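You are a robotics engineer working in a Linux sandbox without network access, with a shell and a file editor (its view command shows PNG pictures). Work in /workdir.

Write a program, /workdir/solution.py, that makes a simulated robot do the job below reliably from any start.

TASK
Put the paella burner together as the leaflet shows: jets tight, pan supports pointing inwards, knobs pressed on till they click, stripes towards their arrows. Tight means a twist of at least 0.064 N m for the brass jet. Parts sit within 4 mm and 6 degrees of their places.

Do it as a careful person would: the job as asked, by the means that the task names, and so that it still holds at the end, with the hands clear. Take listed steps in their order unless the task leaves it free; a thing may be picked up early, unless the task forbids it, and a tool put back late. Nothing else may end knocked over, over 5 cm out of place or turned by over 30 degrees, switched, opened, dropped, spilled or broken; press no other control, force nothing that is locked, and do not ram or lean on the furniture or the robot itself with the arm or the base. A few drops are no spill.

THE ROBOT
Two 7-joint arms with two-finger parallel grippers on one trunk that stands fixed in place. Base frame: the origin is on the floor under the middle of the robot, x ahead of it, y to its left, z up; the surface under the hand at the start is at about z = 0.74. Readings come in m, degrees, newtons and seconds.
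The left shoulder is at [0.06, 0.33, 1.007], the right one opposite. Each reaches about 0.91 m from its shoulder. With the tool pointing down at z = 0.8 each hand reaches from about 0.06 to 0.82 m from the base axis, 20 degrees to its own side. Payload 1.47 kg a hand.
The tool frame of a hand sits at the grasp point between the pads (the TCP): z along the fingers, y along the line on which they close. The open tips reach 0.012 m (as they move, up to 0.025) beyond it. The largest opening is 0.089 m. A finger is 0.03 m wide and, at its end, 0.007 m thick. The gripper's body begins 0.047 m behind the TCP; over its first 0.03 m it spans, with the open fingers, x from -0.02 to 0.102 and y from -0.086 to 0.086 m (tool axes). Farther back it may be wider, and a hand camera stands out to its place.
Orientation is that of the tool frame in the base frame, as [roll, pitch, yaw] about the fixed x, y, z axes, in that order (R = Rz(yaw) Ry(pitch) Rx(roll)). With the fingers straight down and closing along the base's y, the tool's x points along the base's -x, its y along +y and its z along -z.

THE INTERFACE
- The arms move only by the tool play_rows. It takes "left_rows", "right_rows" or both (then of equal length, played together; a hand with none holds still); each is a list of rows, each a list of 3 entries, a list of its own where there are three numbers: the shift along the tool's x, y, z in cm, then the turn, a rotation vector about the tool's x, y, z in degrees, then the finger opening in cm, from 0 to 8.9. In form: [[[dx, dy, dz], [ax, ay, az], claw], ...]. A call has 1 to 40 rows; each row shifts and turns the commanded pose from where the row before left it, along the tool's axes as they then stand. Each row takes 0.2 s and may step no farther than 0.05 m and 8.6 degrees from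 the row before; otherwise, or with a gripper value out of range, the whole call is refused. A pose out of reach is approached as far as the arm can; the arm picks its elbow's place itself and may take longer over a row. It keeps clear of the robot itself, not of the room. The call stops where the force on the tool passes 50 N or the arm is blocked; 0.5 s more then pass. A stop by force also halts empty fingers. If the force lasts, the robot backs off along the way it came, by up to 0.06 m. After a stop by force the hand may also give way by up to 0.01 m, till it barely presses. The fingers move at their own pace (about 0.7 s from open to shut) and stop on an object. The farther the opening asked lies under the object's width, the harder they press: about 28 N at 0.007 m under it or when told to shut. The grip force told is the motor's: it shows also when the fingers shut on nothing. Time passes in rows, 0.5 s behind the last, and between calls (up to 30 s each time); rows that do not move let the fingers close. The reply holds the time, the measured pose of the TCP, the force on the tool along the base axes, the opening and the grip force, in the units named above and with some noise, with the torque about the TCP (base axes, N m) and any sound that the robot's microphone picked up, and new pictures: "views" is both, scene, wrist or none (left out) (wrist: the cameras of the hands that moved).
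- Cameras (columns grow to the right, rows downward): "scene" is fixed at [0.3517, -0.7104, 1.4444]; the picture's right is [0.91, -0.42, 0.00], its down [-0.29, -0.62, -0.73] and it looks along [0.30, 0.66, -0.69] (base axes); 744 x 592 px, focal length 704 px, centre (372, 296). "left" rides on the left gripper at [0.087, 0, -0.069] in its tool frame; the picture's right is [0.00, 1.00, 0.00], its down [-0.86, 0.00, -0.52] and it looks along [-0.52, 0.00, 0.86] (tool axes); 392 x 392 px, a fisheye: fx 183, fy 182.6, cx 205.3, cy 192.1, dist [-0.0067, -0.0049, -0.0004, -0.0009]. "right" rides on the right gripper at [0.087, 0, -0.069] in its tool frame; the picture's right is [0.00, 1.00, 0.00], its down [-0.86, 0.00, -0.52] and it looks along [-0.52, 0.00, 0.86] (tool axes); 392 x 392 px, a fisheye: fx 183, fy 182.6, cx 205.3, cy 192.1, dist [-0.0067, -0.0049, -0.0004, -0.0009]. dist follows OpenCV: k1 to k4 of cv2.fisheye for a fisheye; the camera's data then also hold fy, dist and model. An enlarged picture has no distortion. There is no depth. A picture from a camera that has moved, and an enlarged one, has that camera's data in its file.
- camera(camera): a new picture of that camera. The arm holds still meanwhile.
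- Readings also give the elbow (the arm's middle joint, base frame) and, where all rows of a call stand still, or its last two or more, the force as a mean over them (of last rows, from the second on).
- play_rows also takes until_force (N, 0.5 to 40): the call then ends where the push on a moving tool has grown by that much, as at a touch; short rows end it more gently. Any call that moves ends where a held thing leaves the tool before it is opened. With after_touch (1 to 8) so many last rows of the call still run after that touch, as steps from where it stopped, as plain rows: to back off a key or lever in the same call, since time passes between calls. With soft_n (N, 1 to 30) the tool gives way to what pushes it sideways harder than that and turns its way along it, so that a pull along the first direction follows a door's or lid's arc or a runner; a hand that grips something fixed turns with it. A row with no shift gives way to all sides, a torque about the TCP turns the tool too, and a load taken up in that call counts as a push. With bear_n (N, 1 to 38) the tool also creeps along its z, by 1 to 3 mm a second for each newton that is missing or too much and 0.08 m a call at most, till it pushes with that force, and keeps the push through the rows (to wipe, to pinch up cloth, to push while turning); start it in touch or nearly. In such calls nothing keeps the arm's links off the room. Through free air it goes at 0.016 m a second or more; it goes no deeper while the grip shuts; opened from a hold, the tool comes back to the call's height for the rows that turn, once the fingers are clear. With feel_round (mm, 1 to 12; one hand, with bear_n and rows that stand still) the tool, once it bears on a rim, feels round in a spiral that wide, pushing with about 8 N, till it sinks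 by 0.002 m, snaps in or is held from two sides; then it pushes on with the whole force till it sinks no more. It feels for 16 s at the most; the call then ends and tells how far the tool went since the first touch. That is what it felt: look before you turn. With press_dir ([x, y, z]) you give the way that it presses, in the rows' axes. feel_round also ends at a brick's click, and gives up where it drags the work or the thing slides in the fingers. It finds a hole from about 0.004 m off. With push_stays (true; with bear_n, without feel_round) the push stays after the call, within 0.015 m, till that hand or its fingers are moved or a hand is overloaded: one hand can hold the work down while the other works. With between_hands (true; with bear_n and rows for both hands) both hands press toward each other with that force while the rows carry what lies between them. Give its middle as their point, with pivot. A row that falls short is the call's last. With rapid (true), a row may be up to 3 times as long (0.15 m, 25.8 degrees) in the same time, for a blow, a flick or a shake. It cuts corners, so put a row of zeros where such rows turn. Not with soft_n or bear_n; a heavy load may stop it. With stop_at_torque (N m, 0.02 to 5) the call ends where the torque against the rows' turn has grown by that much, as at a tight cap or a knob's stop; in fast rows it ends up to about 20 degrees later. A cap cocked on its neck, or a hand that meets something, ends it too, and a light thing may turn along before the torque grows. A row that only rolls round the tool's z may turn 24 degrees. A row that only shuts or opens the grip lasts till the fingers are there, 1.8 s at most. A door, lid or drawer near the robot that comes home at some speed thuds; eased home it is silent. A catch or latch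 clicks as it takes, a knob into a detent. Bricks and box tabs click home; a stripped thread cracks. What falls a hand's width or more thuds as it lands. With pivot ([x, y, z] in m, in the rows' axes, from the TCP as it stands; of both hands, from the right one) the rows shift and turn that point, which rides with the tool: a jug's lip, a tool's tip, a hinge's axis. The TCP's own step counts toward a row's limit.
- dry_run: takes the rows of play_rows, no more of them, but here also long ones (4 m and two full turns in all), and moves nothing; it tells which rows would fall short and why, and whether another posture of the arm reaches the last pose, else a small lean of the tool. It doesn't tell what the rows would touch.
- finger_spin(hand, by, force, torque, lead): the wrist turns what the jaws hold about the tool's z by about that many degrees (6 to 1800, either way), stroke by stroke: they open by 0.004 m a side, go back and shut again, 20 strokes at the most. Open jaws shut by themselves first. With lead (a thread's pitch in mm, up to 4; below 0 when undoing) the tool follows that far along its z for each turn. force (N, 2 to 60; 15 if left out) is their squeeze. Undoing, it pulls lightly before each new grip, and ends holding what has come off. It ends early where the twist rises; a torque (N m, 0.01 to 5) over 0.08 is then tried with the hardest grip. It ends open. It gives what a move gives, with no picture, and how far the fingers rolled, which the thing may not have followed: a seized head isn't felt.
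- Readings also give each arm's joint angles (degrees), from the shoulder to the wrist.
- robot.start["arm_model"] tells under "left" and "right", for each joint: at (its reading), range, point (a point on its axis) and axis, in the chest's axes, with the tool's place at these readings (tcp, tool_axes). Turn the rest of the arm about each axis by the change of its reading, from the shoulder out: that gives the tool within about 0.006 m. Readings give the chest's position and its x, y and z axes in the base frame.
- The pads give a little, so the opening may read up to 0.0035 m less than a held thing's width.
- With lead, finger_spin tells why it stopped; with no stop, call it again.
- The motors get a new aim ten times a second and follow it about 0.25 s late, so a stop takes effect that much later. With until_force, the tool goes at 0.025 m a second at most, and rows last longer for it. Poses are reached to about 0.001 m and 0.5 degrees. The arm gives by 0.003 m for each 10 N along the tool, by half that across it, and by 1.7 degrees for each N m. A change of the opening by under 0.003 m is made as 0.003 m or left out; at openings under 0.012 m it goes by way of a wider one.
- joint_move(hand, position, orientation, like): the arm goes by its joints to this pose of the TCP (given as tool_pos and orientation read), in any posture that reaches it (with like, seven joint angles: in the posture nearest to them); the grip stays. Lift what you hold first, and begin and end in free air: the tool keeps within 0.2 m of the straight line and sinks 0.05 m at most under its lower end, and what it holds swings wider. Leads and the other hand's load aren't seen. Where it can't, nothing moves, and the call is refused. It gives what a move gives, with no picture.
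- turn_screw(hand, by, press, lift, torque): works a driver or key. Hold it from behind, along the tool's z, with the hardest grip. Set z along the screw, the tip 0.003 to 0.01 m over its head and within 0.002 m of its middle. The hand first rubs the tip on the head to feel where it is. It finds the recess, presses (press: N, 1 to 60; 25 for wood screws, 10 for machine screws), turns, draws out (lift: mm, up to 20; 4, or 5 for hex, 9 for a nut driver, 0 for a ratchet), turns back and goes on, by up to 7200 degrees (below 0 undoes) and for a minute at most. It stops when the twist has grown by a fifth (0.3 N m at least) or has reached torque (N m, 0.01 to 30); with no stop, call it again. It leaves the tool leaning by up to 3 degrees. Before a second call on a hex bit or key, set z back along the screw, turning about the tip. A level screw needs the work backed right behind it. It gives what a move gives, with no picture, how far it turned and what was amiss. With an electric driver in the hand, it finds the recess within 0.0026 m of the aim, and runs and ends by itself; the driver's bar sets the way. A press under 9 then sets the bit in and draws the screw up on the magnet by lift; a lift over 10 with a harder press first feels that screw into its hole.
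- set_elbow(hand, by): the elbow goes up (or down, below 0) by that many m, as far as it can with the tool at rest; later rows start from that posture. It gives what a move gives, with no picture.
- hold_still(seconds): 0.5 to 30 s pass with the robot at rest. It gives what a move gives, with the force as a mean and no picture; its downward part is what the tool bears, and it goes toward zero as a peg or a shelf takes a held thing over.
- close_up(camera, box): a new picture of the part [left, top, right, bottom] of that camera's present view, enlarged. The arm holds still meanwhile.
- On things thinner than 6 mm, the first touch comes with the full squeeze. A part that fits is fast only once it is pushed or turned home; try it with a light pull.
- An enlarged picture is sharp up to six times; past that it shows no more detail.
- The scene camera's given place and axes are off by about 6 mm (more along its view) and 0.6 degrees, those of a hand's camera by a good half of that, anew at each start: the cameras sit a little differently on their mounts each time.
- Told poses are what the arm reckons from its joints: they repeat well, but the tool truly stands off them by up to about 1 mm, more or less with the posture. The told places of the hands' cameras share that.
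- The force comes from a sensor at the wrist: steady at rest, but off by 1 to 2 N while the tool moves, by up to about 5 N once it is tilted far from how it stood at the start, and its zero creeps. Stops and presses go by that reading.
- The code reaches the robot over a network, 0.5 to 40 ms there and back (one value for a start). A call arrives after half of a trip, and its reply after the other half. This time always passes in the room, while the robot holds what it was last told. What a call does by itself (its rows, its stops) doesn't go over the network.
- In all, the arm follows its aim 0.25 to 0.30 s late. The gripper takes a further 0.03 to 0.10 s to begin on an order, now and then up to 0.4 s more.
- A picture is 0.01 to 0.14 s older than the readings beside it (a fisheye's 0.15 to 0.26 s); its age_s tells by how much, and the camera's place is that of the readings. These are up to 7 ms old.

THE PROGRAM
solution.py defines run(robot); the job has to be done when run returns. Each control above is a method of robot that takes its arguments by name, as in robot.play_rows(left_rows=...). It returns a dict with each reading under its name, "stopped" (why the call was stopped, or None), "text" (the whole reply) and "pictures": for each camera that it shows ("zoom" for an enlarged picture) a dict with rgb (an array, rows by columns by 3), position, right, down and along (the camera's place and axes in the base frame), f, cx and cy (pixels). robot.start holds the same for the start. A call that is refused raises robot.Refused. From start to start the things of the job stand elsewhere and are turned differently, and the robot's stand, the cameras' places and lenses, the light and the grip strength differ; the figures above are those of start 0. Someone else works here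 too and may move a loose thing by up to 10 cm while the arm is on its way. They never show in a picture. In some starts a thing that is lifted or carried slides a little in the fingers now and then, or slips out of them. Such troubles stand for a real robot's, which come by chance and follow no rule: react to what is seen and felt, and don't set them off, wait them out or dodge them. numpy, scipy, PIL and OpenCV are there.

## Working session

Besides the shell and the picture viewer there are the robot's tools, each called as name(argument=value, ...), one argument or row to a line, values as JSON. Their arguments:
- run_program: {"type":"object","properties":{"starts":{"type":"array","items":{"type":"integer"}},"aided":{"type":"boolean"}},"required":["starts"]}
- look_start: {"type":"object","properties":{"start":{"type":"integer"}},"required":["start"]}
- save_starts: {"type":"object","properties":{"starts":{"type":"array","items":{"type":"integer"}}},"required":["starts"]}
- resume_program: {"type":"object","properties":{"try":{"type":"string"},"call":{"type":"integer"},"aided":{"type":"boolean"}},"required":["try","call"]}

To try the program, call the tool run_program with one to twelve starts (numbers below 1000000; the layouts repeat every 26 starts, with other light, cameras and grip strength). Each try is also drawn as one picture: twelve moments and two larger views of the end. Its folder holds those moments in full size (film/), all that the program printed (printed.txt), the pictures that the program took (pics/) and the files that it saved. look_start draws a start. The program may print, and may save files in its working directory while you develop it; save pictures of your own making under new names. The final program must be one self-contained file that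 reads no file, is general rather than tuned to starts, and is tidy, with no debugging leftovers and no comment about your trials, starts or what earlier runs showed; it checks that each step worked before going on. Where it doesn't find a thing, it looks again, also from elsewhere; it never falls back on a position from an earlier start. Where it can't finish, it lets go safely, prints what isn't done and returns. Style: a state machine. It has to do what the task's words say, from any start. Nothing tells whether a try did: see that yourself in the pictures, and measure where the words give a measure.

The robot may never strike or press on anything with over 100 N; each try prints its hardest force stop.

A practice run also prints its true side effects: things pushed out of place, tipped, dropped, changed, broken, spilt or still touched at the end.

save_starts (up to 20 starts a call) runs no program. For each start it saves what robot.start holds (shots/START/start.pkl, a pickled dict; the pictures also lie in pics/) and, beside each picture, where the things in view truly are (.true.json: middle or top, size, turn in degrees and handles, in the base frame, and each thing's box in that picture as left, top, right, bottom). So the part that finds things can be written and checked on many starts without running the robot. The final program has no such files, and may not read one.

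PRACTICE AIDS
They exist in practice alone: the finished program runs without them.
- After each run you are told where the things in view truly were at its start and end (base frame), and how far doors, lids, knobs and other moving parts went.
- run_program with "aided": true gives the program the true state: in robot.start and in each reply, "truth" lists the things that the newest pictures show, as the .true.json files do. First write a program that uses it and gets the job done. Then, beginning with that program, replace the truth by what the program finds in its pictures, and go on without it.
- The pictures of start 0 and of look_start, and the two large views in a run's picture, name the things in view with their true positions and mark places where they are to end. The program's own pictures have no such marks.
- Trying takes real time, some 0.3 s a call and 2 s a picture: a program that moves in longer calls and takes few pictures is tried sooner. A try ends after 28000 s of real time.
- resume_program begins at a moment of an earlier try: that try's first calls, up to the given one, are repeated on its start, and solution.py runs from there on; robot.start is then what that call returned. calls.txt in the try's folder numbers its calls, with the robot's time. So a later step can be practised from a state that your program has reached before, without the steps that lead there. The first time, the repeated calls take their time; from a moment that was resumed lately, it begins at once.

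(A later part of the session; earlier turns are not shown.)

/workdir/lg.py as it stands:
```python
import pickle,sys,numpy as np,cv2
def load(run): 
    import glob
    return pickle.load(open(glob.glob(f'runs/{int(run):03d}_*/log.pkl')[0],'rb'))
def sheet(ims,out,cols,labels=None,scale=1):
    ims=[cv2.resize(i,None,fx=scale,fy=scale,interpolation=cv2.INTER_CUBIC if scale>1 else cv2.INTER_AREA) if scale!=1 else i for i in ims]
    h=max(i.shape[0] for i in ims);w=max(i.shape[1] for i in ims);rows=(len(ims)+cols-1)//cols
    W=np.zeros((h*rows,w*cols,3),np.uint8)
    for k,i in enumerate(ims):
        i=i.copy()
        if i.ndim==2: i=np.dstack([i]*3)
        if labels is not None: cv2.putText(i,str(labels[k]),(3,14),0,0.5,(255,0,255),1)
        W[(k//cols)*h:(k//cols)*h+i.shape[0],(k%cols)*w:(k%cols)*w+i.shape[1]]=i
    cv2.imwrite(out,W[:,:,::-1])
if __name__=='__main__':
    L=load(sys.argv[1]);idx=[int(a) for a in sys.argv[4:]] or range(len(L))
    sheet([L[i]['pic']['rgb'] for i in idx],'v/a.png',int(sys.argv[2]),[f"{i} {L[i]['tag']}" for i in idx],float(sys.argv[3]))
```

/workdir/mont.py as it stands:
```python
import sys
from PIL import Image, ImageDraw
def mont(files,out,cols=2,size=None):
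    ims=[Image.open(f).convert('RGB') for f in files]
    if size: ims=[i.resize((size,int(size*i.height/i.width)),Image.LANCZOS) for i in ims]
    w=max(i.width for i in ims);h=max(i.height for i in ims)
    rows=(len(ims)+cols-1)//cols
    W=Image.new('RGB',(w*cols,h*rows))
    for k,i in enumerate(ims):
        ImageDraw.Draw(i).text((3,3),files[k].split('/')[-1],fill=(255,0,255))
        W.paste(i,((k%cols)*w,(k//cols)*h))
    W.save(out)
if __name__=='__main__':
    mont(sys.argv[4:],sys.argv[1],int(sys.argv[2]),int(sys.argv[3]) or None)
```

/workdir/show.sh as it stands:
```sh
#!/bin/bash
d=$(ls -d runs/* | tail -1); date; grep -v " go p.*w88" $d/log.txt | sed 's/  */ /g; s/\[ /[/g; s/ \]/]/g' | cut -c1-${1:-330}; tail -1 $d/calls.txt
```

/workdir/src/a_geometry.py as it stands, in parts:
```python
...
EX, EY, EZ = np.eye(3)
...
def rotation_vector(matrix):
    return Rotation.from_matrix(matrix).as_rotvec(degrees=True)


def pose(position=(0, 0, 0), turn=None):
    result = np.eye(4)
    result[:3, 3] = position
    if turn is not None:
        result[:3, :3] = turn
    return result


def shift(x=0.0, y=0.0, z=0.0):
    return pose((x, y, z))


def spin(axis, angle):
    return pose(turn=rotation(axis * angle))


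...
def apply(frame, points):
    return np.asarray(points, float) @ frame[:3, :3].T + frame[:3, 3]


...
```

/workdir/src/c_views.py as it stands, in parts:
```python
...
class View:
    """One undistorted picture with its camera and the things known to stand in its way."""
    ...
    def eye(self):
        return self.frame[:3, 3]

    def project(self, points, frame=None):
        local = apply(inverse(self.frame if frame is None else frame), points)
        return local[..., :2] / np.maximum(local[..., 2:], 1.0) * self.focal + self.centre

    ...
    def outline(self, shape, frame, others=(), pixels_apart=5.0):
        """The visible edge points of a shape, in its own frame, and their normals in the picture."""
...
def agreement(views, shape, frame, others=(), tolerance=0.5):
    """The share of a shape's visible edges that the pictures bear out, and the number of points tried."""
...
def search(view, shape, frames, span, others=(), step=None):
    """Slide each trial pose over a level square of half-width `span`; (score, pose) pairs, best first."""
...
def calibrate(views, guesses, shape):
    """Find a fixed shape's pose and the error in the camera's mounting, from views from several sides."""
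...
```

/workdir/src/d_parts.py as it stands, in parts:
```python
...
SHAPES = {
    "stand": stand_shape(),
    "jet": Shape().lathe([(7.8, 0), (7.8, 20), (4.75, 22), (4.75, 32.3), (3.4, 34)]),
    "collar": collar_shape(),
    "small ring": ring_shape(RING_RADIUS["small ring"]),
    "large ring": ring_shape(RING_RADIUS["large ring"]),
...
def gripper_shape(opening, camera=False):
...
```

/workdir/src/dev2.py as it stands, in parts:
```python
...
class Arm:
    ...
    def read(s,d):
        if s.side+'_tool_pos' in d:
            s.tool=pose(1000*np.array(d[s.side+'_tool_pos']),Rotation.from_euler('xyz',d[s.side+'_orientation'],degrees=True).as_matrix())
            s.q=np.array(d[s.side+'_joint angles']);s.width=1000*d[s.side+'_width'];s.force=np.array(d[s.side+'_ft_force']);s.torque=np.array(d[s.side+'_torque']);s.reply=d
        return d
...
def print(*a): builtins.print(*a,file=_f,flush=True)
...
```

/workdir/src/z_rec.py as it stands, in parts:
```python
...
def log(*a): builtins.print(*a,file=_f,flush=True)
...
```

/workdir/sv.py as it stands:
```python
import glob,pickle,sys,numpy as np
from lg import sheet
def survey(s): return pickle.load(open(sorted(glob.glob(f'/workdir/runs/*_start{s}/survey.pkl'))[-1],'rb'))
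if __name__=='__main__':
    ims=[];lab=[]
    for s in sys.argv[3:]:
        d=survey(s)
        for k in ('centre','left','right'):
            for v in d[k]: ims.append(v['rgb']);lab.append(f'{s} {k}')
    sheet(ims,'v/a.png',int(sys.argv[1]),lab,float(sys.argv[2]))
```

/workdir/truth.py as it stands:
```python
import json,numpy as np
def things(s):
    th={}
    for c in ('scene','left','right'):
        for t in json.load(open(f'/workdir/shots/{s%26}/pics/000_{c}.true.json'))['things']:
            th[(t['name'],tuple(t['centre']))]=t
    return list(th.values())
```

run_program(
  starts=[13,14,15,17,18,19,20,21,22,23,24,25],
  aided=true,
)

```text
start 13: the program ran to its end; ended at 71 s after 50 calls; force stops 0; side effects: none; picture: runs/019_start13/film.png
truly, at the start (base frame, m): burner stand middle [0.611, 0.085, 0.768], turned -90.0 degrees; air collar middle [0.403, 0.403, 0.751], turned 102.0 degrees; large burner ring middle [0.629, 0.394, 0.759], turned -88.0 degrees; air collar middle [0.464, 0.374, 0.762], turned 41.0 degrees; small burner ring middle [0.63, 0.394, 0.759], turned -88.0 degrees; pan support middle [0.709, -0.16, 0.788], turned -89.0 degrees; pan support middle [0.639, -0.161, 0.788], turned -89.0 degrees; pan support middle [0.71, -0.28, 0.788], turned -89.0 degrees; pan support middle [0.64, -0.281, 0.788], turned -89.0 degrees; brass jet middle [0.525, -0.196, 0.758], turned 92.0 degrees; gas knob middle [0.57, -0.157, 0.762], turned -177.0 degrees; brass jet middle [0.676, -0.251, 0.758], turned -145.0 degrees; gas knob middle [0.502, -0.278, 0.762], turned -159.0 degrees; support board middle [0.594, -0.216, 0.76], turned -89.0 degrees
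truly, at the end (base frame, m): burner stand middle [0.611, 0.085, 0.768], turned -90.0 degrees; air collar middle [0.403, 0.403, 0.751], turned 102.0 degrees; large burner ring middle [0.629, 0.394, 0.759], turned -88.0 degrees; air collar middle [0.464, 0.374, 0.762], turned 41.0 degrees; small burner ring middle [0.63, 0.394, 0.759], turned -88.0 degrees; pan support middle [0.709, -0.16, 0.788], turned -89.0 degrees; pan support middle [0.639, -0.161, 0.788], turned -89.0 degrees; pan support middle [0.71, -0.28, 0.788], turned -89.0 degrees; pan support middle [0.64, -0.281, 0.788], turned -89.0 degrees; brass jet middle [0.525, -0.196, 0.758], turned 92.0 degrees; gas knob middle [0.57, -0.157, 0.762], turned -177.0 degrees; brass jet middle [0.676, -0.251, 0.758], turned -145.0 degrees; gas knob middle [0.502, -0.278, 0.762], turned -159.0 degrees; ring board middle [0.587, 0.392, 0.745], turned -88.0 degrees; support board middle [0.594, -0.216, 0.76], turned -89.0 degrees

start 14: the program ran to its end; ended at 69 s after 48 calls; force stops 0; side effects: none; picture: runs/019_start14/film.png
truly, at the start (base frame, m): burner stand middle [0.657, 0.128, 0.768], turned -92.0 degrees; air collar middle [0.595, 0.414, 0.762], turned -155.0 degrees; large burner ring middle [0.785, 0.577, 0.756], turned 152.0 degrees; air collar middle [0.57, 0.56, 0.762], turned -73.0 degrees; small burner ring middle [0.765, 0.396, 0.759], turned 153.0 degrees; pan support middle [0.807, -0.153, 0.788], turned -88.0 degrees; pan support middle [0.738, -0.156, 0.788], turned -88.0 degrees; pan support middle [0.812, -0.273, 0.788], turned -88.0 degrees; pan support middle [0.742, -0.276, 0.788], turned -88.0 degrees; brass jet middle [0.684, -0.213, 0.758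], turned 98.0 degrees; gas knob middle [0.577, -0.156, 0.762], turned -53.0 degrees; brass jet middle [0.63, -0.206, 0.758], turned -121.0 degrees; gas knob middle [0.569, -0.229, 0.762], turned -58.0 degrees; ring board middle [0.672, 0.446, 0.745], turned -95.0 degrees
truly, at the end (base frame, m): burner stand middle [0.657, 0.128, 0.768], turned -92.0 degrees; air collar middle [0.595, 0.414, 0.762], turned -155.0 degrees; large burner ring middle [0.785, 0.577, 0.756], turned 152.0 degrees; air collar middle [0.57, 0.56, 0.762], turned -73.0 degrees; small burner ring middle [0.765, 0.396, 0.759], turned 153.0 degrees; pan support middle [0.807, -0.153, 0.788], turned -88.0 degrees; pan support middle [0.738, -0.156, 0.788], turned -88.0 degrees; pan support middle [0.812, -0.273, 0.788], turned -88.0 degrees; pan support middle [0.742, -0.276, 0.788], turned -88.0 degrees; brass jet middle [0.684, -0.213, 0.758], turned 98.0 degrees; gas knob middle [0.577, -0.156, 0.762], turned -53.0 degrees; brass jet middle [0.63, -0.206, 0.758], turned -121.0 degrees; gas knob middle [0.569, -0.229, 0.762], turned -58.0 degrees; ring board middle [0.672, 0.446, 0.745], turned -95.0 degrees; support board middle [0.694, -0.212, 0.76], turned -88.0 degrees

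start 15: the program ran to its end; ended at 70 s after 50 calls; force stops 0; side effects: none; picture: runs/019_start15/film.png
truly, at the start (base frame, m): burner stand middle [0.661, 0.022, 0.768], turned -93.0 degrees; air collar middle [0.444, 0.37, 0.751], turned -104.0 degrees; large burner ring middle [0.666, 0.359, 0.759], turned -91.0 degrees; air collar middle [0.493, 0.443, 0.762], turned -166.0 degrees; small burner ring middle [0.672, 0.336, 0.759], turned -92.0 degrees; pan support middle [0.706, -0.227, 0.788], turned -89.0 degrees; pan support middle [0.636, -0.228, 0.788], turned -89.0 degrees; pan support middle [0.708, -0.347, 0.788], turned -89.0 degrees; pan support middle [0.638, -0.348, 0.788], turned -89.0 degrees; brass jet middle [0.529, -0.327, 0.758], turned -99.0 degrees; gas knob middle [0.548, -0.256, 0.762], turned -73.0 degrees; brass jet middle [0.751, -0.312, 0.758], turned 6.0 degrees; gas knob middle [0.594, -0.325, 0.762], turned -116.0 degrees; support board middle [0.592, -0.283, 0.76], turned -89.0 degrees; ring board middle [0.63, 0.334, 0.745], turned -94.0 degrees
truly, at the end (base frame, m): burner stand middle [0.661, 0.022, 0.768], turned -93.0 degrees; air collar middle [0.444, 0.37, 0.751], turned -104.0 degrees; large burner ring middle [0.666, 0.359, 0.759], turned -91.0 degrees; air collar middle [0.493, 0.443, 0.762], turned -166.0 degrees; small burner ring middle [0.672, 0.336, 0.759], turned -92.0 degrees; pan support middle [0.706, -0.227, 0.788], turned -89.0 degrees; pan support middle [0.636, -0.228, 0.788], turned -89.0 degrees; pan support middle [0.708, -0.347, 0.788], turned -89.0 degrees; pan support middle [0.638, -0.348, 0.788], turned -89.0 degrees; brass jet middle [0.529, -0.327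, 0.758], turned -99.0 degrees; gas knob middle [0.548, -0.256, 0.762], turned -73.0 degrees; brass jet middle [0.751, -0.312, 0.758], turned 6.0 degrees; gas knob middle [0.594, -0.325, 0.762], turned -116.0 degrees; support board middle [0.592, -0.283, 0.76], turned -89.0 degrees; ring board middle [0.63, 0.334, 0.745], turned -94.0 degrees

start 17: the program ran to its end; ended at 67 s after 47 calls; force stops 0; side effects: none; picture: runs/019_start17/film.png
truly, at the start (base frame, m): burner stand middle [0.693, 0.084, 0.768], turned -87.0 degrees; air collar middle [0.505, 0.408, 0.751], turned -93.0 degrees; large burner ring middle [0.732, 0.432, 0.759], turned -83.0 degrees; air collar middle [0.604, 0.379, 0.762], turned -120.0 degrees; small burner ring middle [0.732, 0.432, 0.759], turned -83.0 degrees; pan support middle [0.798, -0.231, 0.788], turned -100.0 degrees; pan support middle [0.729, -0.218, 0.788], turned -100.0 degrees; pan support middle [0.777, -0.349, 0.788], turned -100.0 degrees; pan support middle [0.708, -0.336, 0.788], turned -100.0 degrees; brass jet middle [0.637, -0.281, 0.758], turned 48.0 degrees; gas knob middle [0.536, -0.171, 0.762], turned -170.0 degrees; brass jet middle [0.825, -0.27, 0.758], turned -178.0 degrees; gas knob middle [0.548, -0.253, 0.762], turned -87.0 degrees
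truly, at the end (base frame, m): burner stand middle [0.693, 0.084, 0.768], turned -87.0 degrees; air collar middle [0.505, 0.408, 0.751], turned -93.0 degrees; large burner ring middle [0.732, 0.432, 0.759], turned -83.0 degrees; air collar middle [0.604, 0.379, 0.762], turned -120.0 degrees; small burner ring middle [0.732, 0.432, 0.759], turned -83.0 degrees; pan support middle [0.798, -0.231, 0.788], turned -100.0 degrees; pan support middle [0.729, -0.218, 0.788], turned -100.0 degrees; pan support middle [0.777, -0.349, 0.788], turned -100.0 degrees; pan support middle [0.708, -0.336, 0.788], turned -100.0 degrees; brass jet middle [0.637, -0.281, 0.758], turned 48.0 degrees; gas knob middle [0.536, -0.171, 0.762], turned -170.0 degrees; brass jet middle [0.825, -0.27, 0.758], turned -178.0 degrees; gas knob middle [0.548, -0.253, 0.762], turned -87.0 degrees; ring board middle [0.69, 0.427, 0.745], turned -83.0 degrees; support board middle [0.676, -0.264, 0.76], turned -100.0 degrees

start 18: the program ran to its end; ended at 70 s after 49 calls; force stops 0; side effects: none; picture: runs/019_start18/film.png
truly, at the start (base frame, m): burner stand middle [0.7, 0.077, 0.768], turned -90.0 degrees; air collar middle [0.544, 0.466, 0.762], turned 59.0 degrees; large burner ring middle [0.647, 0.579, 0.756], turned -54.0 degrees; air collar middle [0.555, 0.4, 0.762], turned -55.0 degrees; small burner ring middle [0.759, 0.353, 0.759], turned -146.0 degrees; pan support middle [0.79, -0.168, 0.788], turned -90.0 degrees; pan support middle [0.72, -0.168, 0.788], turned -90.0 degrees; pan support middle [0.79, -0.288, 0.788], turned -90.0 degrees; pan support middle [0.72, -0.288, 0.788], turned -90.0 degrees; brass jet middle [0.657, -0.183,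 0.758], turned 135.0 degrees; gas knob middle [0.591, -0.191, 0.762], turned -9.0 degrees; brass jet middle [0.733, -0.233, 0.758], turned -6.0 degrees; gas knob middle [0.582, -0.251, 0.762], turned -18.0 degrees; support board middle [0.675, -0.223, 0.76], turned -90.0 degrees; ring board middle [0.675, 0.377, 0.745], turned -90.0 degrees
truly, at the end (base frame, m): burner stand middle [0.7, 0.077, 0.768], turned -90.0 degrees; air collar middle [0.544, 0.466, 0.762], turned 59.0 degrees; large burner ring middle [0.647, 0.579, 0.756], turned -54.0 degrees; air collar middle [0.555, 0.4, 0.762], turned -55.0 degrees; small burner ring middle [0.759, 0.353, 0.759], turned -146.0 degrees; pan support middle [0.79, -0.168, 0.788], turned -90.0 degrees; pan support middle [0.72, -0.168, 0.788], turned -90.0 degrees; pan support middle [0.79, -0.288, 0.788], turned -90.0 degrees; pan support middle [0.72, -0.288, 0.788], turned -90.0 degrees; brass jet middle [0.657, -0.183, 0.758], turned 135.0 degrees; gas knob middle [0.591, -0.191, 0.762], turned -9.0 degrees; brass jet middle [0.733, -0.233, 0.758], turned -6.0 degrees; gas knob middle [0.582, -0.251, 0.762], turned -18.0 degrees; ring board middle [0.675, 0.377, 0.745], turned -90.0 degrees; support board middle [0.675, -0.223, 0.76], turned -90.0 degrees

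start 19: the program ran to its end; ended at 66 s after 47 calls; force stops 0; side effects: none; picture: runs/019_start19/film.png
truly, at the start (base frame, m): burner stand middle [0.622, 0.123, 0.768], turned -91.0 degrees; air collar middle [0.466, 0.569, 0.762], turned 122.0 degrees; large burner ring middle [0.639, 0.45, 0.759], turned 169.0 degrees; air collar middle [0.412, 0.476, 0.751], turned -93.0 degrees; small burner ring middle [0.645, 0.464, 0.759], turned -86.0 degrees; pan support middle [0.694, -0.124, 0.788], turned -90.0 degrees; pan support middle [0.624, -0.124, 0.788], turned -90.0 degrees; pan support middle [0.695, -0.244, 0.788], turned -90.0 degrees; pan support middle [0.625, -0.244, 0.788], turned -90.0 degrees; brass jet middle [0.528, -0.221, 0.758], turned -30.0 degrees; gas knob middle [0.464, -0.12, 0.762], turned -55.0 degrees; brass jet middle [0.559, -0.171, 0.758], turned -96.0 degrees; gas knob middle [0.536, -0.128, 0.762], turned 39.0 degrees; ring board middle [0.603, 0.461, 0.745], turned -86.0 degrees
truly, at the end (base frame, m): burner stand middle [0.622, 0.123, 0.768], turned -91.0 degrees; air collar middle [0.466, 0.569, 0.762], turned 122.0 degrees; large burner ring middle [0.639, 0.45, 0.759], turned 169.0 degrees; air collar middle [0.412, 0.476, 0.751], turned -93.0 degrees; small burner ring middle [0.645, 0.464, 0.759], turned -86.0 degrees; pan support middle [0.694, -0.124, 0.788], turned -90.0 degrees; pan support middle [0.624, -0.124, 0.788], turned -90.0 degrees; pan support middle [0.695, -0.244, 0.788], turned -90.0 degrees; pan support middle [0.625, -0.244, 0.788], turned -90.0 degrees; brass jet middle [0.528, -0.221, 0.758], turned -30.0 degrees; gas knob middle [0.464, -0.12, 0.762],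 turned -55.0 degrees; brass jet middle [0.559, -0.171, 0.758], turned -96.0 degrees; gas knob middle [0.536, -0.128, 0.762], turned 39.0 degrees; ring board middle [0.603, 0.461, 0.745], turned -86.0 degrees; support board middle [0.579, -0.179, 0.76], turned -90.0 degrees

start 20: the program ran to its end; ended at 72 s after 49 calls; force stops 0; side effects: none; picture: runs/019_start20/film.png
truly, at the start (base frame, m): burner stand middle [0.711, 0.074, 0.768], turned -91.0 degrees; air collar middle [0.527, 0.395, 0.762], turned -147.0 degrees; large burner ring middle [0.724, 0.367, 0.759], turned 3.0 degrees; air collar middle [0.516, 0.535, 0.751], turned -178.0 degrees; small burner ring middle [0.71, 0.381, 0.759], turned -86.0 degrees; pan support middle [0.774, -0.168, 0.788], turned -89.0 degrees; pan support middle [0.704, -0.17, 0.788], turned -89.0 degrees; pan support middle [0.777, -0.288, 0.788], turned -89.0 degrees; pan support middle [0.707, -0.29, 0.788], turned -89.0 degrees; brass jet middle [0.523, -0.179, 0.758], turned -17.0 degrees; gas knob middle [0.642, -0.286, 0.762], turned 167.0 degrees; brass jet middle [0.563, -0.234, 0.758], turned 104.0 degrees; gas knob middle [0.575, -0.276, 0.762], turned -84.0 degrees; support board middle [0.66, -0.226, 0.76], turned -89.0 degrees; ring board middle [0.667, 0.378, 0.745], turned -86.0 degrees
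truly, at the end (base frame, m): burner stand middle [0.711, 0.074, 0.768], turned -91.0 degrees; air collar middle [0.527, 0.395, 0.762], turned -147.0 degrees; large burner ring middle [0.724, 0.367, 0.759], turned 3.0 degrees; air collar middle [0.516, 0.535, 0.751], turned -178.0 degrees; small burner ring middle [0.71, 0.381, 0.759], turned -86.0 degrees; pan support middle [0.774, -0.168, 0.788], turned -89.0 degrees; pan support middle [0.704, -0.17, 0.788], turned -89.0 degrees; pan support middle [0.777, -0.288, 0.788], turned -89.0 degrees; pan support middle [0.707, -0.29, 0.788], turned -89.0 degrees; brass jet middle [0.523, -0.179, 0.758], turned -17.0 degrees; gas knob middle [0.642, -0.286, 0.762], turned 167.0 degrees; brass jet middle [0.563, -0.234, 0.758], turned 104.0 degrees; gas knob middle [0.575, -0.276, 0.762], turned -84.0 degrees; ring board middle [0.667, 0.378, 0.745], turned -86.0 degrees; support board middle [0.66, -0.226, 0.76], turned -89.0 degrees

start 21: the program ran to its end; ended at 69 s after 50 calls; force stops 0; side effects: none; picture: runs/019_start21/film.png
truly, at the start (base frame, m): burner stand middle [0.645, 0.073, 0.768], turned -92.0 degrees; air collar middle [0.516, 0.51, 0.751], turned 96.0 degrees; large burner ring middle [0.735, 0.378, 0.759], turned -178.0 degrees; air collar middle [0.543, 0.372, 0.762], turned -39.0 degrees; small burner ring middle [0.74, 0.396, 0.759], turned -94.0 degrees; pan support middle [0.771, -0.175, 0.788], turned -77.0 degrees; pan support middle [0.703, -0.191, 0.788], turned -77.0 degrees; pan support middle [0.798, -0.292, 0.788], turned -77.0 degrees; pan support middle [0.729, -0.308, 0.788], turned -77.0 degrees; brass jet middle [0.745, -0.179, 0.758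], turned -163.0 degrees; gas knob middle [0.535, -0.271, 0.762], turned -15.0 degrees; brass jet middle [0.826, -0.252, 0.758], turned -127.0 degrees; gas knob middle [0.618, -0.275, 0.762], turned -136.0 degrees; support board middle [0.671, -0.254, 0.76], turned -77.0 degrees
truly, at the end (base frame, m): burner stand middle [0.645, 0.073, 0.768], turned -92.0 degrees; air collar middle [0.516, 0.51, 0.751], turned 96.0 degrees; large burner ring middle [0.735, 0.378, 0.759], turned -178.0 degrees; air collar middle [0.543, 0.372, 0.762], turned -39.0 degrees; small burner ring middle [0.74, 0.396, 0.759], turned -94.0 degrees; pan support middle [0.771, -0.175, 0.788], turned -77.0 degrees; pan support middle [0.703, -0.191, 0.788], turned -77.0 degrees; pan support middle [0.798, -0.292, 0.788], turned -77.0 degrees; pan support middle [0.729, -0.308, 0.788], turned -77.0 degrees; brass jet middle [0.745, -0.179, 0.758], turned -163.0 degrees; gas knob middle [0.535, -0.271, 0.762], turned -15.0 degrees; brass jet middle [0.826, -0.252, 0.758], turned -127.0 degrees; gas knob middle [0.618, -0.275, 0.762], turned -136.0 degrees; ring board middle [0.698, 0.399, 0.745], turned -94.0 degrees; support board middle [0.671, -0.254, 0.76], turned -77.0 degrees

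start 22: the program ran to its end; ended at 70 s after 49 calls; force stops 0; side effects: none; picture: runs/019_start22/film.png
truly, at the start (base frame, m): burner stand middle [0.637, -0.025, 0.768], turned -93.0 degrees; air collar middle [0.46, 0.324, 0.762], turned 135.0 degrees; large burner ring middle [0.631, 0.31, 0.759], turned 44.0 degrees; air collar middle [0.456, 0.421, 0.762], turned -115.0 degrees; small burner ring middle [0.65, 0.291, 0.759], turned -91.0 degrees; pan support middle [0.74, -0.268, 0.788], turned -90.0 degrees; pan support middle [0.67, -0.268, 0.788], turned -90.0 degrees; pan support middle [0.74, -0.388, 0.788], turned -90.0 degrees; pan support middle [0.67, -0.388, 0.788], turned -90.0 degrees; brass jet middle [0.635, -0.28, 0.758], turned 99.0 degrees; gas knob middle [0.588, -0.329, 0.762], turned -144.0 degrees; brass jet middle [0.713, -0.381, 0.758], turned 10.0 degrees; gas knob middle [0.484, -0.365, 0.762], turned 35.0 degrees; support board middle [0.625, -0.323, 0.76], turned -90.0 degrees; ring board middle [0.608, 0.292, 0.745], turned -91.0 degrees
truly, at the end (base frame, m): burner stand middle [0.637, -0.025, 0.768], turned -93.0 degrees; air collar middle [0.46, 0.324, 0.762], turned 135.0 degrees; large burner ring middle [0.631, 0.31, 0.759], turned 44.0 degrees; air collar middle [0.456, 0.421, 0.762], turned -115.0 degrees; small burner ring middle [0.65, 0.291, 0.759], turned -91.0 degrees; pan support middle [0.74, -0.268, 0.788], turned -90.0 degrees; pan support middle [0.67, -0.268, 0.788], turned -90.0 degrees; pan support middle [0.74, -0.388, 0.788], turned -90.0 degrees; pan support middle [0.67, -0.388, 0.788], turned -90.0 degrees; brass jet middle [0.635, -0.28, 0.758], turned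 99.0 degrees; gas knob middle [0.588, -0.329, 0.762], turned -144.0 degrees; brass jet middle [0.713, -0.381, 0.758], turned 10.0 degrees; gas knob middle [0.484, -0.365, 0.762], turned 35.0 degrees; ring board middle [0.608, 0.292, 0.745], turned -91.0 degrees; support board middle [0.625, -0.323, 0.76], turned -90.0 degrees

start 23: the program ran to its end; ended at 69 s after 49 calls; force stops 0; side effects: none; picture: runs/019_start23/film.png
truly, at the start (base frame, m): burner stand middle [0.644, 0.075, 0.768], turned -90.0 degrees; air collar middle [0.506, 0.333, 0.762], turned 152.0 degrees; large burner ring middle [0.655, 0.395, 0.759], turned -85.0 degrees; air collar middle [0.507, 0.516, 0.762], turned 52.0 degrees; small burner ring middle [0.656, 0.395, 0.759], turned -85.0 degrees; pan support middle [0.727, -0.19, 0.788], turned -88.0 degrees; pan support middle [0.657, -0.193, 0.788], turned -88.0 degrees; pan support middle [0.731, -0.31, 0.788], turned -88.0 degrees; pan support middle [0.662, -0.313, 0.788], turned -88.0 degrees; brass jet middle [0.544, -0.189, 0.758], turned 126.0 degrees; gas knob middle [0.61, -0.25, 0.762], turned 146.0 degrees; brass jet middle [0.768, -0.223, 0.758], turned 95.0 degrees; gas knob middle [0.507, -0.223, 0.762], turned -178.0 degrees; ring board middle [0.613, 0.391, 0.745], turned -85.0 degrees
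truly, at the end (base frame, m): burner stand middle [0.644, 0.075, 0.768], turned -90.0 degrees; air collar middle [0.506, 0.333, 0.762], turned 152.0 degrees; large burner ring middle [0.655, 0.395, 0.759], turned -85.0 degrees; air collar middle [0.507, 0.516, 0.762], turned 52.0 degrees; small burner ring middle [0.656, 0.395, 0.759], turned -85.0 degrees; pan support middle [0.727, -0.19, 0.788], turned -88.0 degrees; pan support middle [0.657, -0.193, 0.788], turned -88.0 degrees; pan support middle [0.731, -0.31, 0.788], turned -88.0 degrees; pan support middle [0.662, -0.313, 0.788], turned -88.0 degrees; brass jet middle [0.544, -0.189, 0.758], turned 126.0 degrees; gas knob middle [0.61, -0.25, 0.762], turned 146.0 degrees; brass jet middle [0.768, -0.223, 0.758], turned 95.0 degrees; gas knob middle [0.507, -0.223, 0.762], turned -178.0 degrees; ring board middle [0.613, 0.391, 0.745], turned -85.0 degrees; support board middle [0.614, -0.25, 0.76], turned -88.0 degrees

start 24: the program ran to its end; ended at 71 s after 49 calls; force stops 0; side effects: none; picture: runs/019_start24/film.png
truly, at the start (base frame, m): burner stand middle [0.607, 0.077, 0.768], turned -94.0 degrees; air collar middle [0.485, 0.383, 0.762], turned -10.0 degrees; large burner ring middle [0.639, 0.43, 0.759], turned -83.0 degrees; air collar middle [0.414, 0.397, 0.751], turned 98.0 degrees; small burner ring middle [0.639, 0.43, 0.759], turned -83.0 degrees; pan support middle [0.703, -0.169, 0.788], turned -91.0 degrees; pan support middle [0.633, -0.168, 0.788], turned -91.0 degrees; pan support middle [0.702, -0.289, 0.788], turned -91.0 degrees; pan support middle [0.632, -0.288, 0.788], turned -91.0 degrees; brass jet middle [0.604, -0.19, 0.758],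 turned -35.0 degrees; gas knob middle [0.431, -0.218, 0.762], turned -62.0 degrees; brass jet middle [0.564, -0.194, 0.758], turned -7.0 degrees; gas knob middle [0.584, -0.272, 0.762], turned -168.0 degrees; support board middle [0.588, -0.222, 0.76], turned -91.0 degrees
truly, at the end (base frame, m): burner stand middle [0.607, 0.077, 0.768], turned -94.0 degrees; air collar middle [0.485, 0.383, 0.762], turned -10.0 degrees; large burner ring middle [0.639, 0.43, 0.759], turned -83.0 degrees; air collar middle [0.414, 0.397, 0.751], turned 98.0 degrees; small burner ring middle [0.639, 0.43, 0.759], turned -83.0 degrees; pan support middle [0.703, -0.169, 0.788], turned -91.0 degrees; pan support middle [0.633, -0.168, 0.788], turned -91.0 degrees; pan support middle [0.702, -0.289, 0.788], turned -91.0 degrees; pan support middle [0.632, -0.288, 0.788], turned -91.0 degrees; brass jet middle [0.604, -0.19, 0.758], turned -35.0 degrees; gas knob middle [0.431, -0.218, 0.762], turned -62.0 degrees; brass jet middle [0.564, -0.194, 0.758], turned -7.0 degrees; gas knob middle [0.584, -0.272, 0.762], turned -168.0 degrees; ring board middle [0.597, 0.425, 0.745], turned -83.0 degrees; support board middle [0.588, -0.222, 0.76], turned -91.0 degrees

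start 25: the program ran to its end; ended at 65 s after 47 calls; force stops 0; side effects: none; picture: runs/019_start25/film.png
truly, at the start (base frame, m): burner stand middle [0.571, -0.02, 0.768], turned -93.0 degrees; air collar middle [0.424, 0.263, 0.762], turned -162.0 degrees; large burner ring middle [0.634, 0.32, 0.759], turned -39.0 degrees; air collar middle [0.446, 0.307, 0.762], turned -8.0 degrees; small burner ring middle [0.618, 0.305, 0.759], turned -92.0 degrees; pan support middle [0.683, -0.283, 0.788], turned -93.0 degrees; pan support middle [0.613, -0.279, 0.788], turned -93.0 degrees; pan support middle [0.676, -0.403, 0.788], turned -93.0 degrees; pan support middle [0.607, -0.399, 0.788], turned -93.0 degrees; brass jet middle [0.555, -0.276, 0.758], turned -150.0 degrees; gas knob middle [0.504, -0.26, 0.762], turned -66.0 degrees; brass jet middle [0.573, -0.331, 0.758], turned 151.0 degrees; gas knob middle [0.552, -0.387, 0.762], turned -56.0 degrees; ring board middle [0.575, 0.306, 0.745], turned -92.0 degrees; support board middle [0.565, -0.331, 0.76], turned -93.0 degrees
truly, at the end (base frame, m): burner stand middle [0.571, -0.02, 0.768], turned -93.0 degrees; air collar middle [0.424, 0.263, 0.762], turned -162.0 degrees; large burner ring middle [0.634, 0.32, 0.759], turned -39.0 degrees; air collar middle [0.446, 0.307, 0.762], turned -8.0 degrees; small burner ring middle [0.618, 0.305, 0.759], turned -92.0 degrees; pan support middle [0.683, -0.283, 0.788], turned -93.0 degrees; pan support middle [0.613, -0.279, 0.788], turned -93.0 degrees; pan support middle [0.676, -0.403, 0.788], turned -93.0 degrees; pan support middle [0.607, -0.399, 0.788], turned -93.0 degrees; brass jet middle [0.555, -0.276,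 0.758], turned -150.0 degrees; gas knob middle [0.504, -0.26, 0.762], turned -66.0 degrees; brass jet middle [0.573, -0.331, 0.758], turned 151.0 degrees; gas knob middle [0.552, -0.387, 0.762], turned -56.0 degrees; support board middle [0.565, -0.331, 0.76], turned -93.0 degrees; ring board middle [0.575, 0.306, 0.745], turned -92.0 degrees
```

```bash
cd /workdir
grep "^cal\|REFUS" runs/019*/log.txt | sed 's/  */ /g; s/\[ /[/g; s/ \]/]/g; s/.*start//; s/\/log.txt//' | awk '{print $1,$(NF-3),$(NF-2),$(NF-1),$NF}' | paste - - ; python3 - <<'EOF'
from sv import *
d=survey(8);sheet([v['rgb'] for v in d['calright']]+[v['rgb'][140:532,140:532] for v in d['right']]+[v['rgb'] for v in d['calleft'][:2]],'v/a.png',4)
EOF
```

```text
13:cal [0.83, 0.78, 0.92, 0.8]	13:cal [0.85, 0.9, 0.87, 0.85]
14:cal [0.81, 0.79, 0.93, 0.39]	14:cal [0.75, 0.9, 0.81, 0.8]
15:cal [0.8, 0.79, 0.92, 0.81]	15:cal [0.77, 0.86, 0.82, 0.73]
17:cal [0.81, 0.79, 0.92, 0.8]	17:cal [0.41, 0.88, 0.86, 0.76]
18:cal [0.8, 0.79, 0.92, 0.8]	18:cal [0.77, 0.87, 0.84, 0.74]
19:cal [0.8, 0.79, 0.9, 0.82]	19:cal [0.8, 0.86, 0.87, 0.8]
20:cal [0.84, 0.81, 0.93, 0.85]	20:cal [0.51, 0.56, 0.55, 0.45]
21:cal [0.8, 0.8, 0.87, 0.83]	21:cal [0.69, 0.74, 0.71, 0.69]
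22:cal [0.77, 0.78, 0.9, 0.83]	22:cal [0.82, 0.92, 0.89, 0.8]
23:cal [0.74, 0.8, 0.9, 0.81]	23:cal [0.7, 0.86, 0.85, 0.77]
24:cal [0.78, 0.78, 0.89, 0.79]	24:cal [0.81, 0.85, 0.86, 0.77]
25:cal [0.74, 0.76, 0.82, 0.78]	25:cal [0.77, 0.87, 0.86, 0.74]
```

View /workdir/v/a.png

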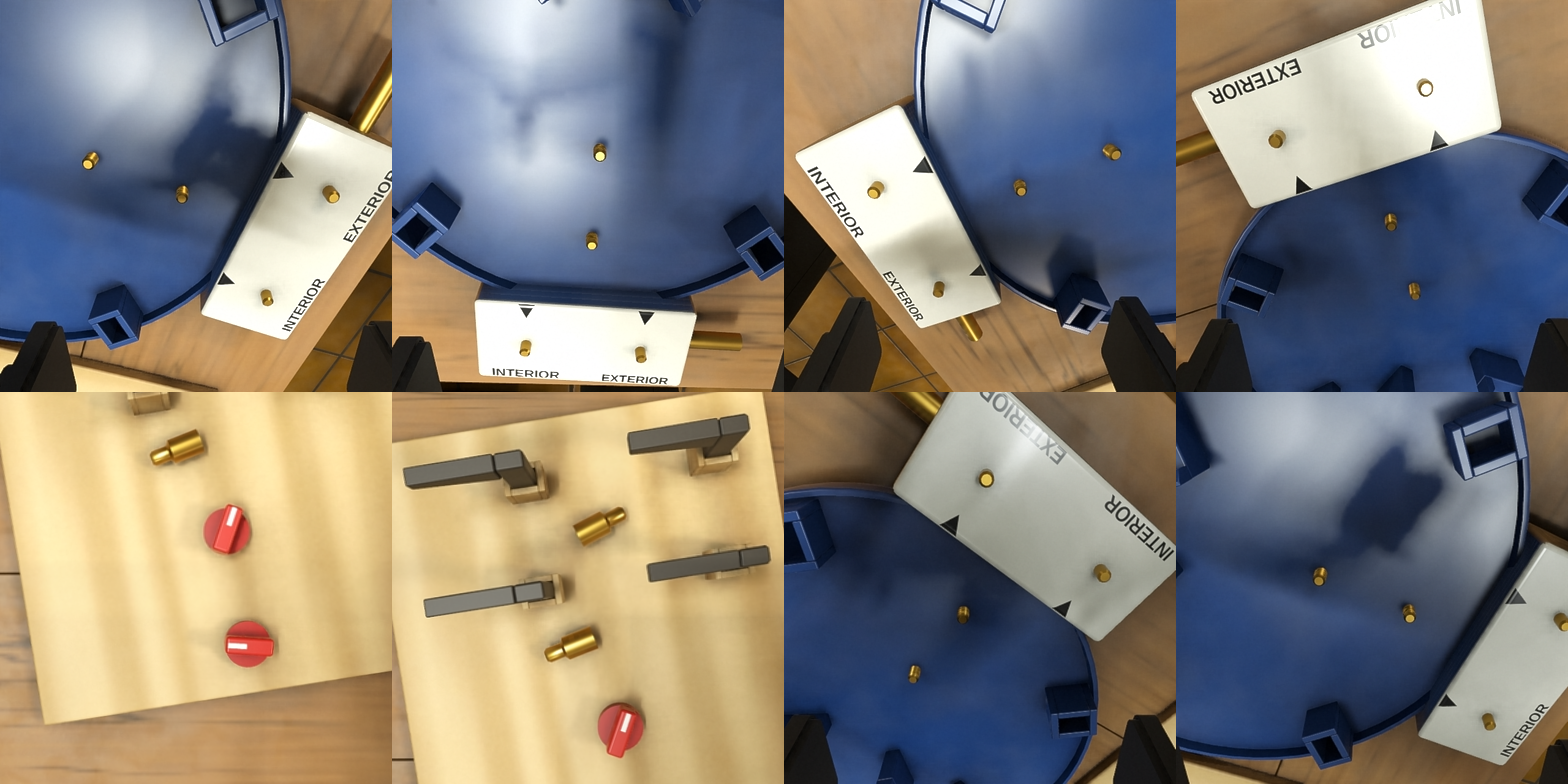

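```bash
cd /workdir && cat > off.py <<'EOF'
import glob,time,sys,json
for f in sorted(glob.glob('/workdir/src/[a-y]_*.py')): exec(compile(open(f).read(),f,'exec'))
from sv import survey
from lg import sheet
from truth import things as true_things
np.set_printoptions(precision=2,suppress=True,linewidth=170)
def mk(v,w=89): return View(v['rgb'],v['frame'].copy(),v['focal'],v['centre'],[(gripper_shape(w),v['tool'])])
def overlay(v,items,k=1,others=()):
    o=cv2.resize(v.rgb.astype(np.uint8),None,fx=k,fy=k,interpolation=cv2.INTER_CUBIC)
    for shape,frame in items:
        p,n=v.outline(shape,frame,others,pixels_apart=3)
        for u in v.project(apply(frame,p)):
            x,y=np.round((u+.5)*k-.5).astype(int);o[y:y+min(k,2),x:x+min(k,2)]=(0,255,0)
    return o
def true_stand(s):
    t=[t for t in true_things(s) if t['name']=='burner stand'][0]
    return pose([t['centre'][0]*1000,t['centre'][1]*1000,740])@spin(EZ,t['yaw']+90)@shift(x=23)
EOF
cat > /tmp/t.py <<'EOF'
exec(open('/workdir/off.py').read())
for s,side in ((8,'right'),(20,'right'),(21,'right'),(14,'left'),(17,'right')):
    d=survey(s);S=true_stand(s);V=[mk(v) for v in d['cal'+side]]
    R=[search(v,SHAPES['stand'],[S@spin(EZ,a) for a in (-1,0,1)],9,step=.75)[0] for v in V]
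    print(s,[(round(r[0],2),(r[1][:3,3]-S[:3,3])[:2]) for r in R])
    F=S;M=np.eye(4);G=[r[1] for r in R]
    for it in range(4):
        F,m=calibrate(V,G,SHAPES['stand']);M=M@m;G=[F]*4
        print('  ',F[:3,3]-S[:3,3],M[:3,3],rotation_vector(M[:3,:3]),[round(agreement([v],SHAPES['stand'],F)[0],2) for v in V])
    if s in(14,17): 
        i=3 if s==14 else 0;cv2.imwrite(f'v/b{s}.png',overlay(V[i],[(SHAPES['stand'],F)],2)[...,::-1])
EOF
python3 /tmp/t.py; python3 mont.py v/a.png 2 784 v/b14.png v/b17.png
```

```text
8 [(np.float64(0.37), array([-5.25, -4.5 ])), (np.float64(0.4), array([ 2.25, -3.75])), (np.float64(0.35), array([ 7.5 , -0.75])), (np.float64(0.33), array([2.25, 6.  ]))]
   [ 0.45  0.59 -0.02] [-6.1   1.12 -2.72] [ 0.02 -0.04  0.04] [0.37, 0.31, 0.25, 0.4]
   [-0.02  0.66 -0.03] [-6.55  1.07 -5.18] [0.04 0.22 0.05] [0.34, 0.4, 0.35, 0.46]
   [-1.1   0.29 -0.05] [ -5.9    0.93 -10.75] [ 0.06  0.27 -0.  ] [0.62, 0.66, 0.75, 0.75]
   [-1.4   0.58 -0.06] [ -5.46   0.7  -12.07] [ 0.    0.17 -0.15] [0.79, 0.84, 0.85, 0.85]
20 [(np.float64(0.45), array([ 0.75, -5.25])), (np.float64(0.41), array([2.25, 0.75])), (np.float64(0.4), array([1.5, 0. ])), (np.float64(0.36), array([-0.75, -2.25]))]
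   [-0.35 -1.52 -0.04] [-0.23  1.38 -5.1 ] [-0.13  0.37  0.1 ] [0.51, 0.56, 0.55, 0.45]
   [-0.67 -1.09 -0.07] [ 0.29  1.67 -8.1 ] [0.02 0.26 0.03] [0.76, 0.85, 0.84, 0.74]
   [-0.66 -0.99 -0.1 ] [ 0.41  1.77 -8.12] [ 0.04  0.23 -0.03] [0.76, 0.85, 0.83, 0.75]
   [-0.66 -0.96 -0.12] [ 0.44  1.78 -8.11] [ 0.05  0.22 -0.05] [0.76, 0.84, 0.82, 0.74]
21 [(np.float64(0.6), array([ 2.25, -9.  ])), (np.float64(0.64), array([ 9.  , -0.75])), (np.float64(0.63), array([5.25, 8.25])), (np.float64(0.62), array([-7.5 ,  5.25]))]
   [ 0.12 -0.57 -0.  ] [0.98 7.14 3.19] [-0.36 -0.48 -0.01] [0.69, 0.74, 0.71, 0.69]
   [ 0.12 -0.58 -0.  ] [1.24 7.31 3.24] [-0.31 -0.55 -0.03] [0.71, 0.74, 0.71, 0.68]
   [ 0.12 -0.59 -0.  ] [1.3  7.38 3.23] [-0.29 -0.57 -0.04] [0.71, 0.74, 0.71, 0.67]
   [ 0.12 -0.59 -0.  ] [1.31 7.4  3.23] [-0.29 -0.57 -0.04] [0.71, 0.75, 0.71, 0.67]
14 [(np.float64(0.72), array([2.25, 1.5 ])), (np.float64(0.73), array([-2.25,  1.5 ])), (np.float64(0.66), array([-3.75, -3.  ])), (np.float64(0.74), array([ 1.5, -7.5]))]
   [ 0.34 -0.89 -0.01] [-1.25 -1.88 -2.17] [ 0.39  0.19 -0.47] [0.81, 0.79, 0.93, 0.39]
   [ 0.33 -0.61 -0.01] [-1.31 -1.85 -2.18] [ 0.4   0.23 -0.63] [0.81, 0.79, 0.93, 0.39]
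   [ 0.34 -0.49 -0.  ] [-1.32 -1.89 -2.18] [ 0.38  0.24 -0.69] [0.81, 0.79, 0.93, 0.39]
   [ 0.34 -0.45 -0.  ] [-1.31 -1.91 -2.17] [ 0.38  0.24 -0.72] [0.81, 0.78, 0.93, 0.39]
17 [(np.float64(0.68), array([0.75, 0.75])), (np.float64(0.63), array([-0.75, -1.5 ])), (np.float64(0.58), array([ 0.  , -2.25])), (np.float64(0.58), array([ 2.25, -1.5 ]))]
   [ 1.17 -0.63  0.  ] [-0.9  -1.58  2.15] [ 0.08  0.19 -0.01] [0.41, 0.88, 0.86, 0.76]
   [ 1.16 -0.64 -0.01] [-0.97 -1.62  2.16] [0.07 0.21 0.  ] [0.41, 0.89, 0.86, 0.76]
   [ 1.17 -0.65 -0.02] [-0.97 -1.64  2.18] [0.07 0.21 0.01] [0.41, 0.89, 0.86, 0.76]
   [ 1.17 -0.65 -0.04] [-0.98 -1.65  2.19] [0.07 0.21 0.01] [0.4, 0.89, 0.86, 0.75]
```

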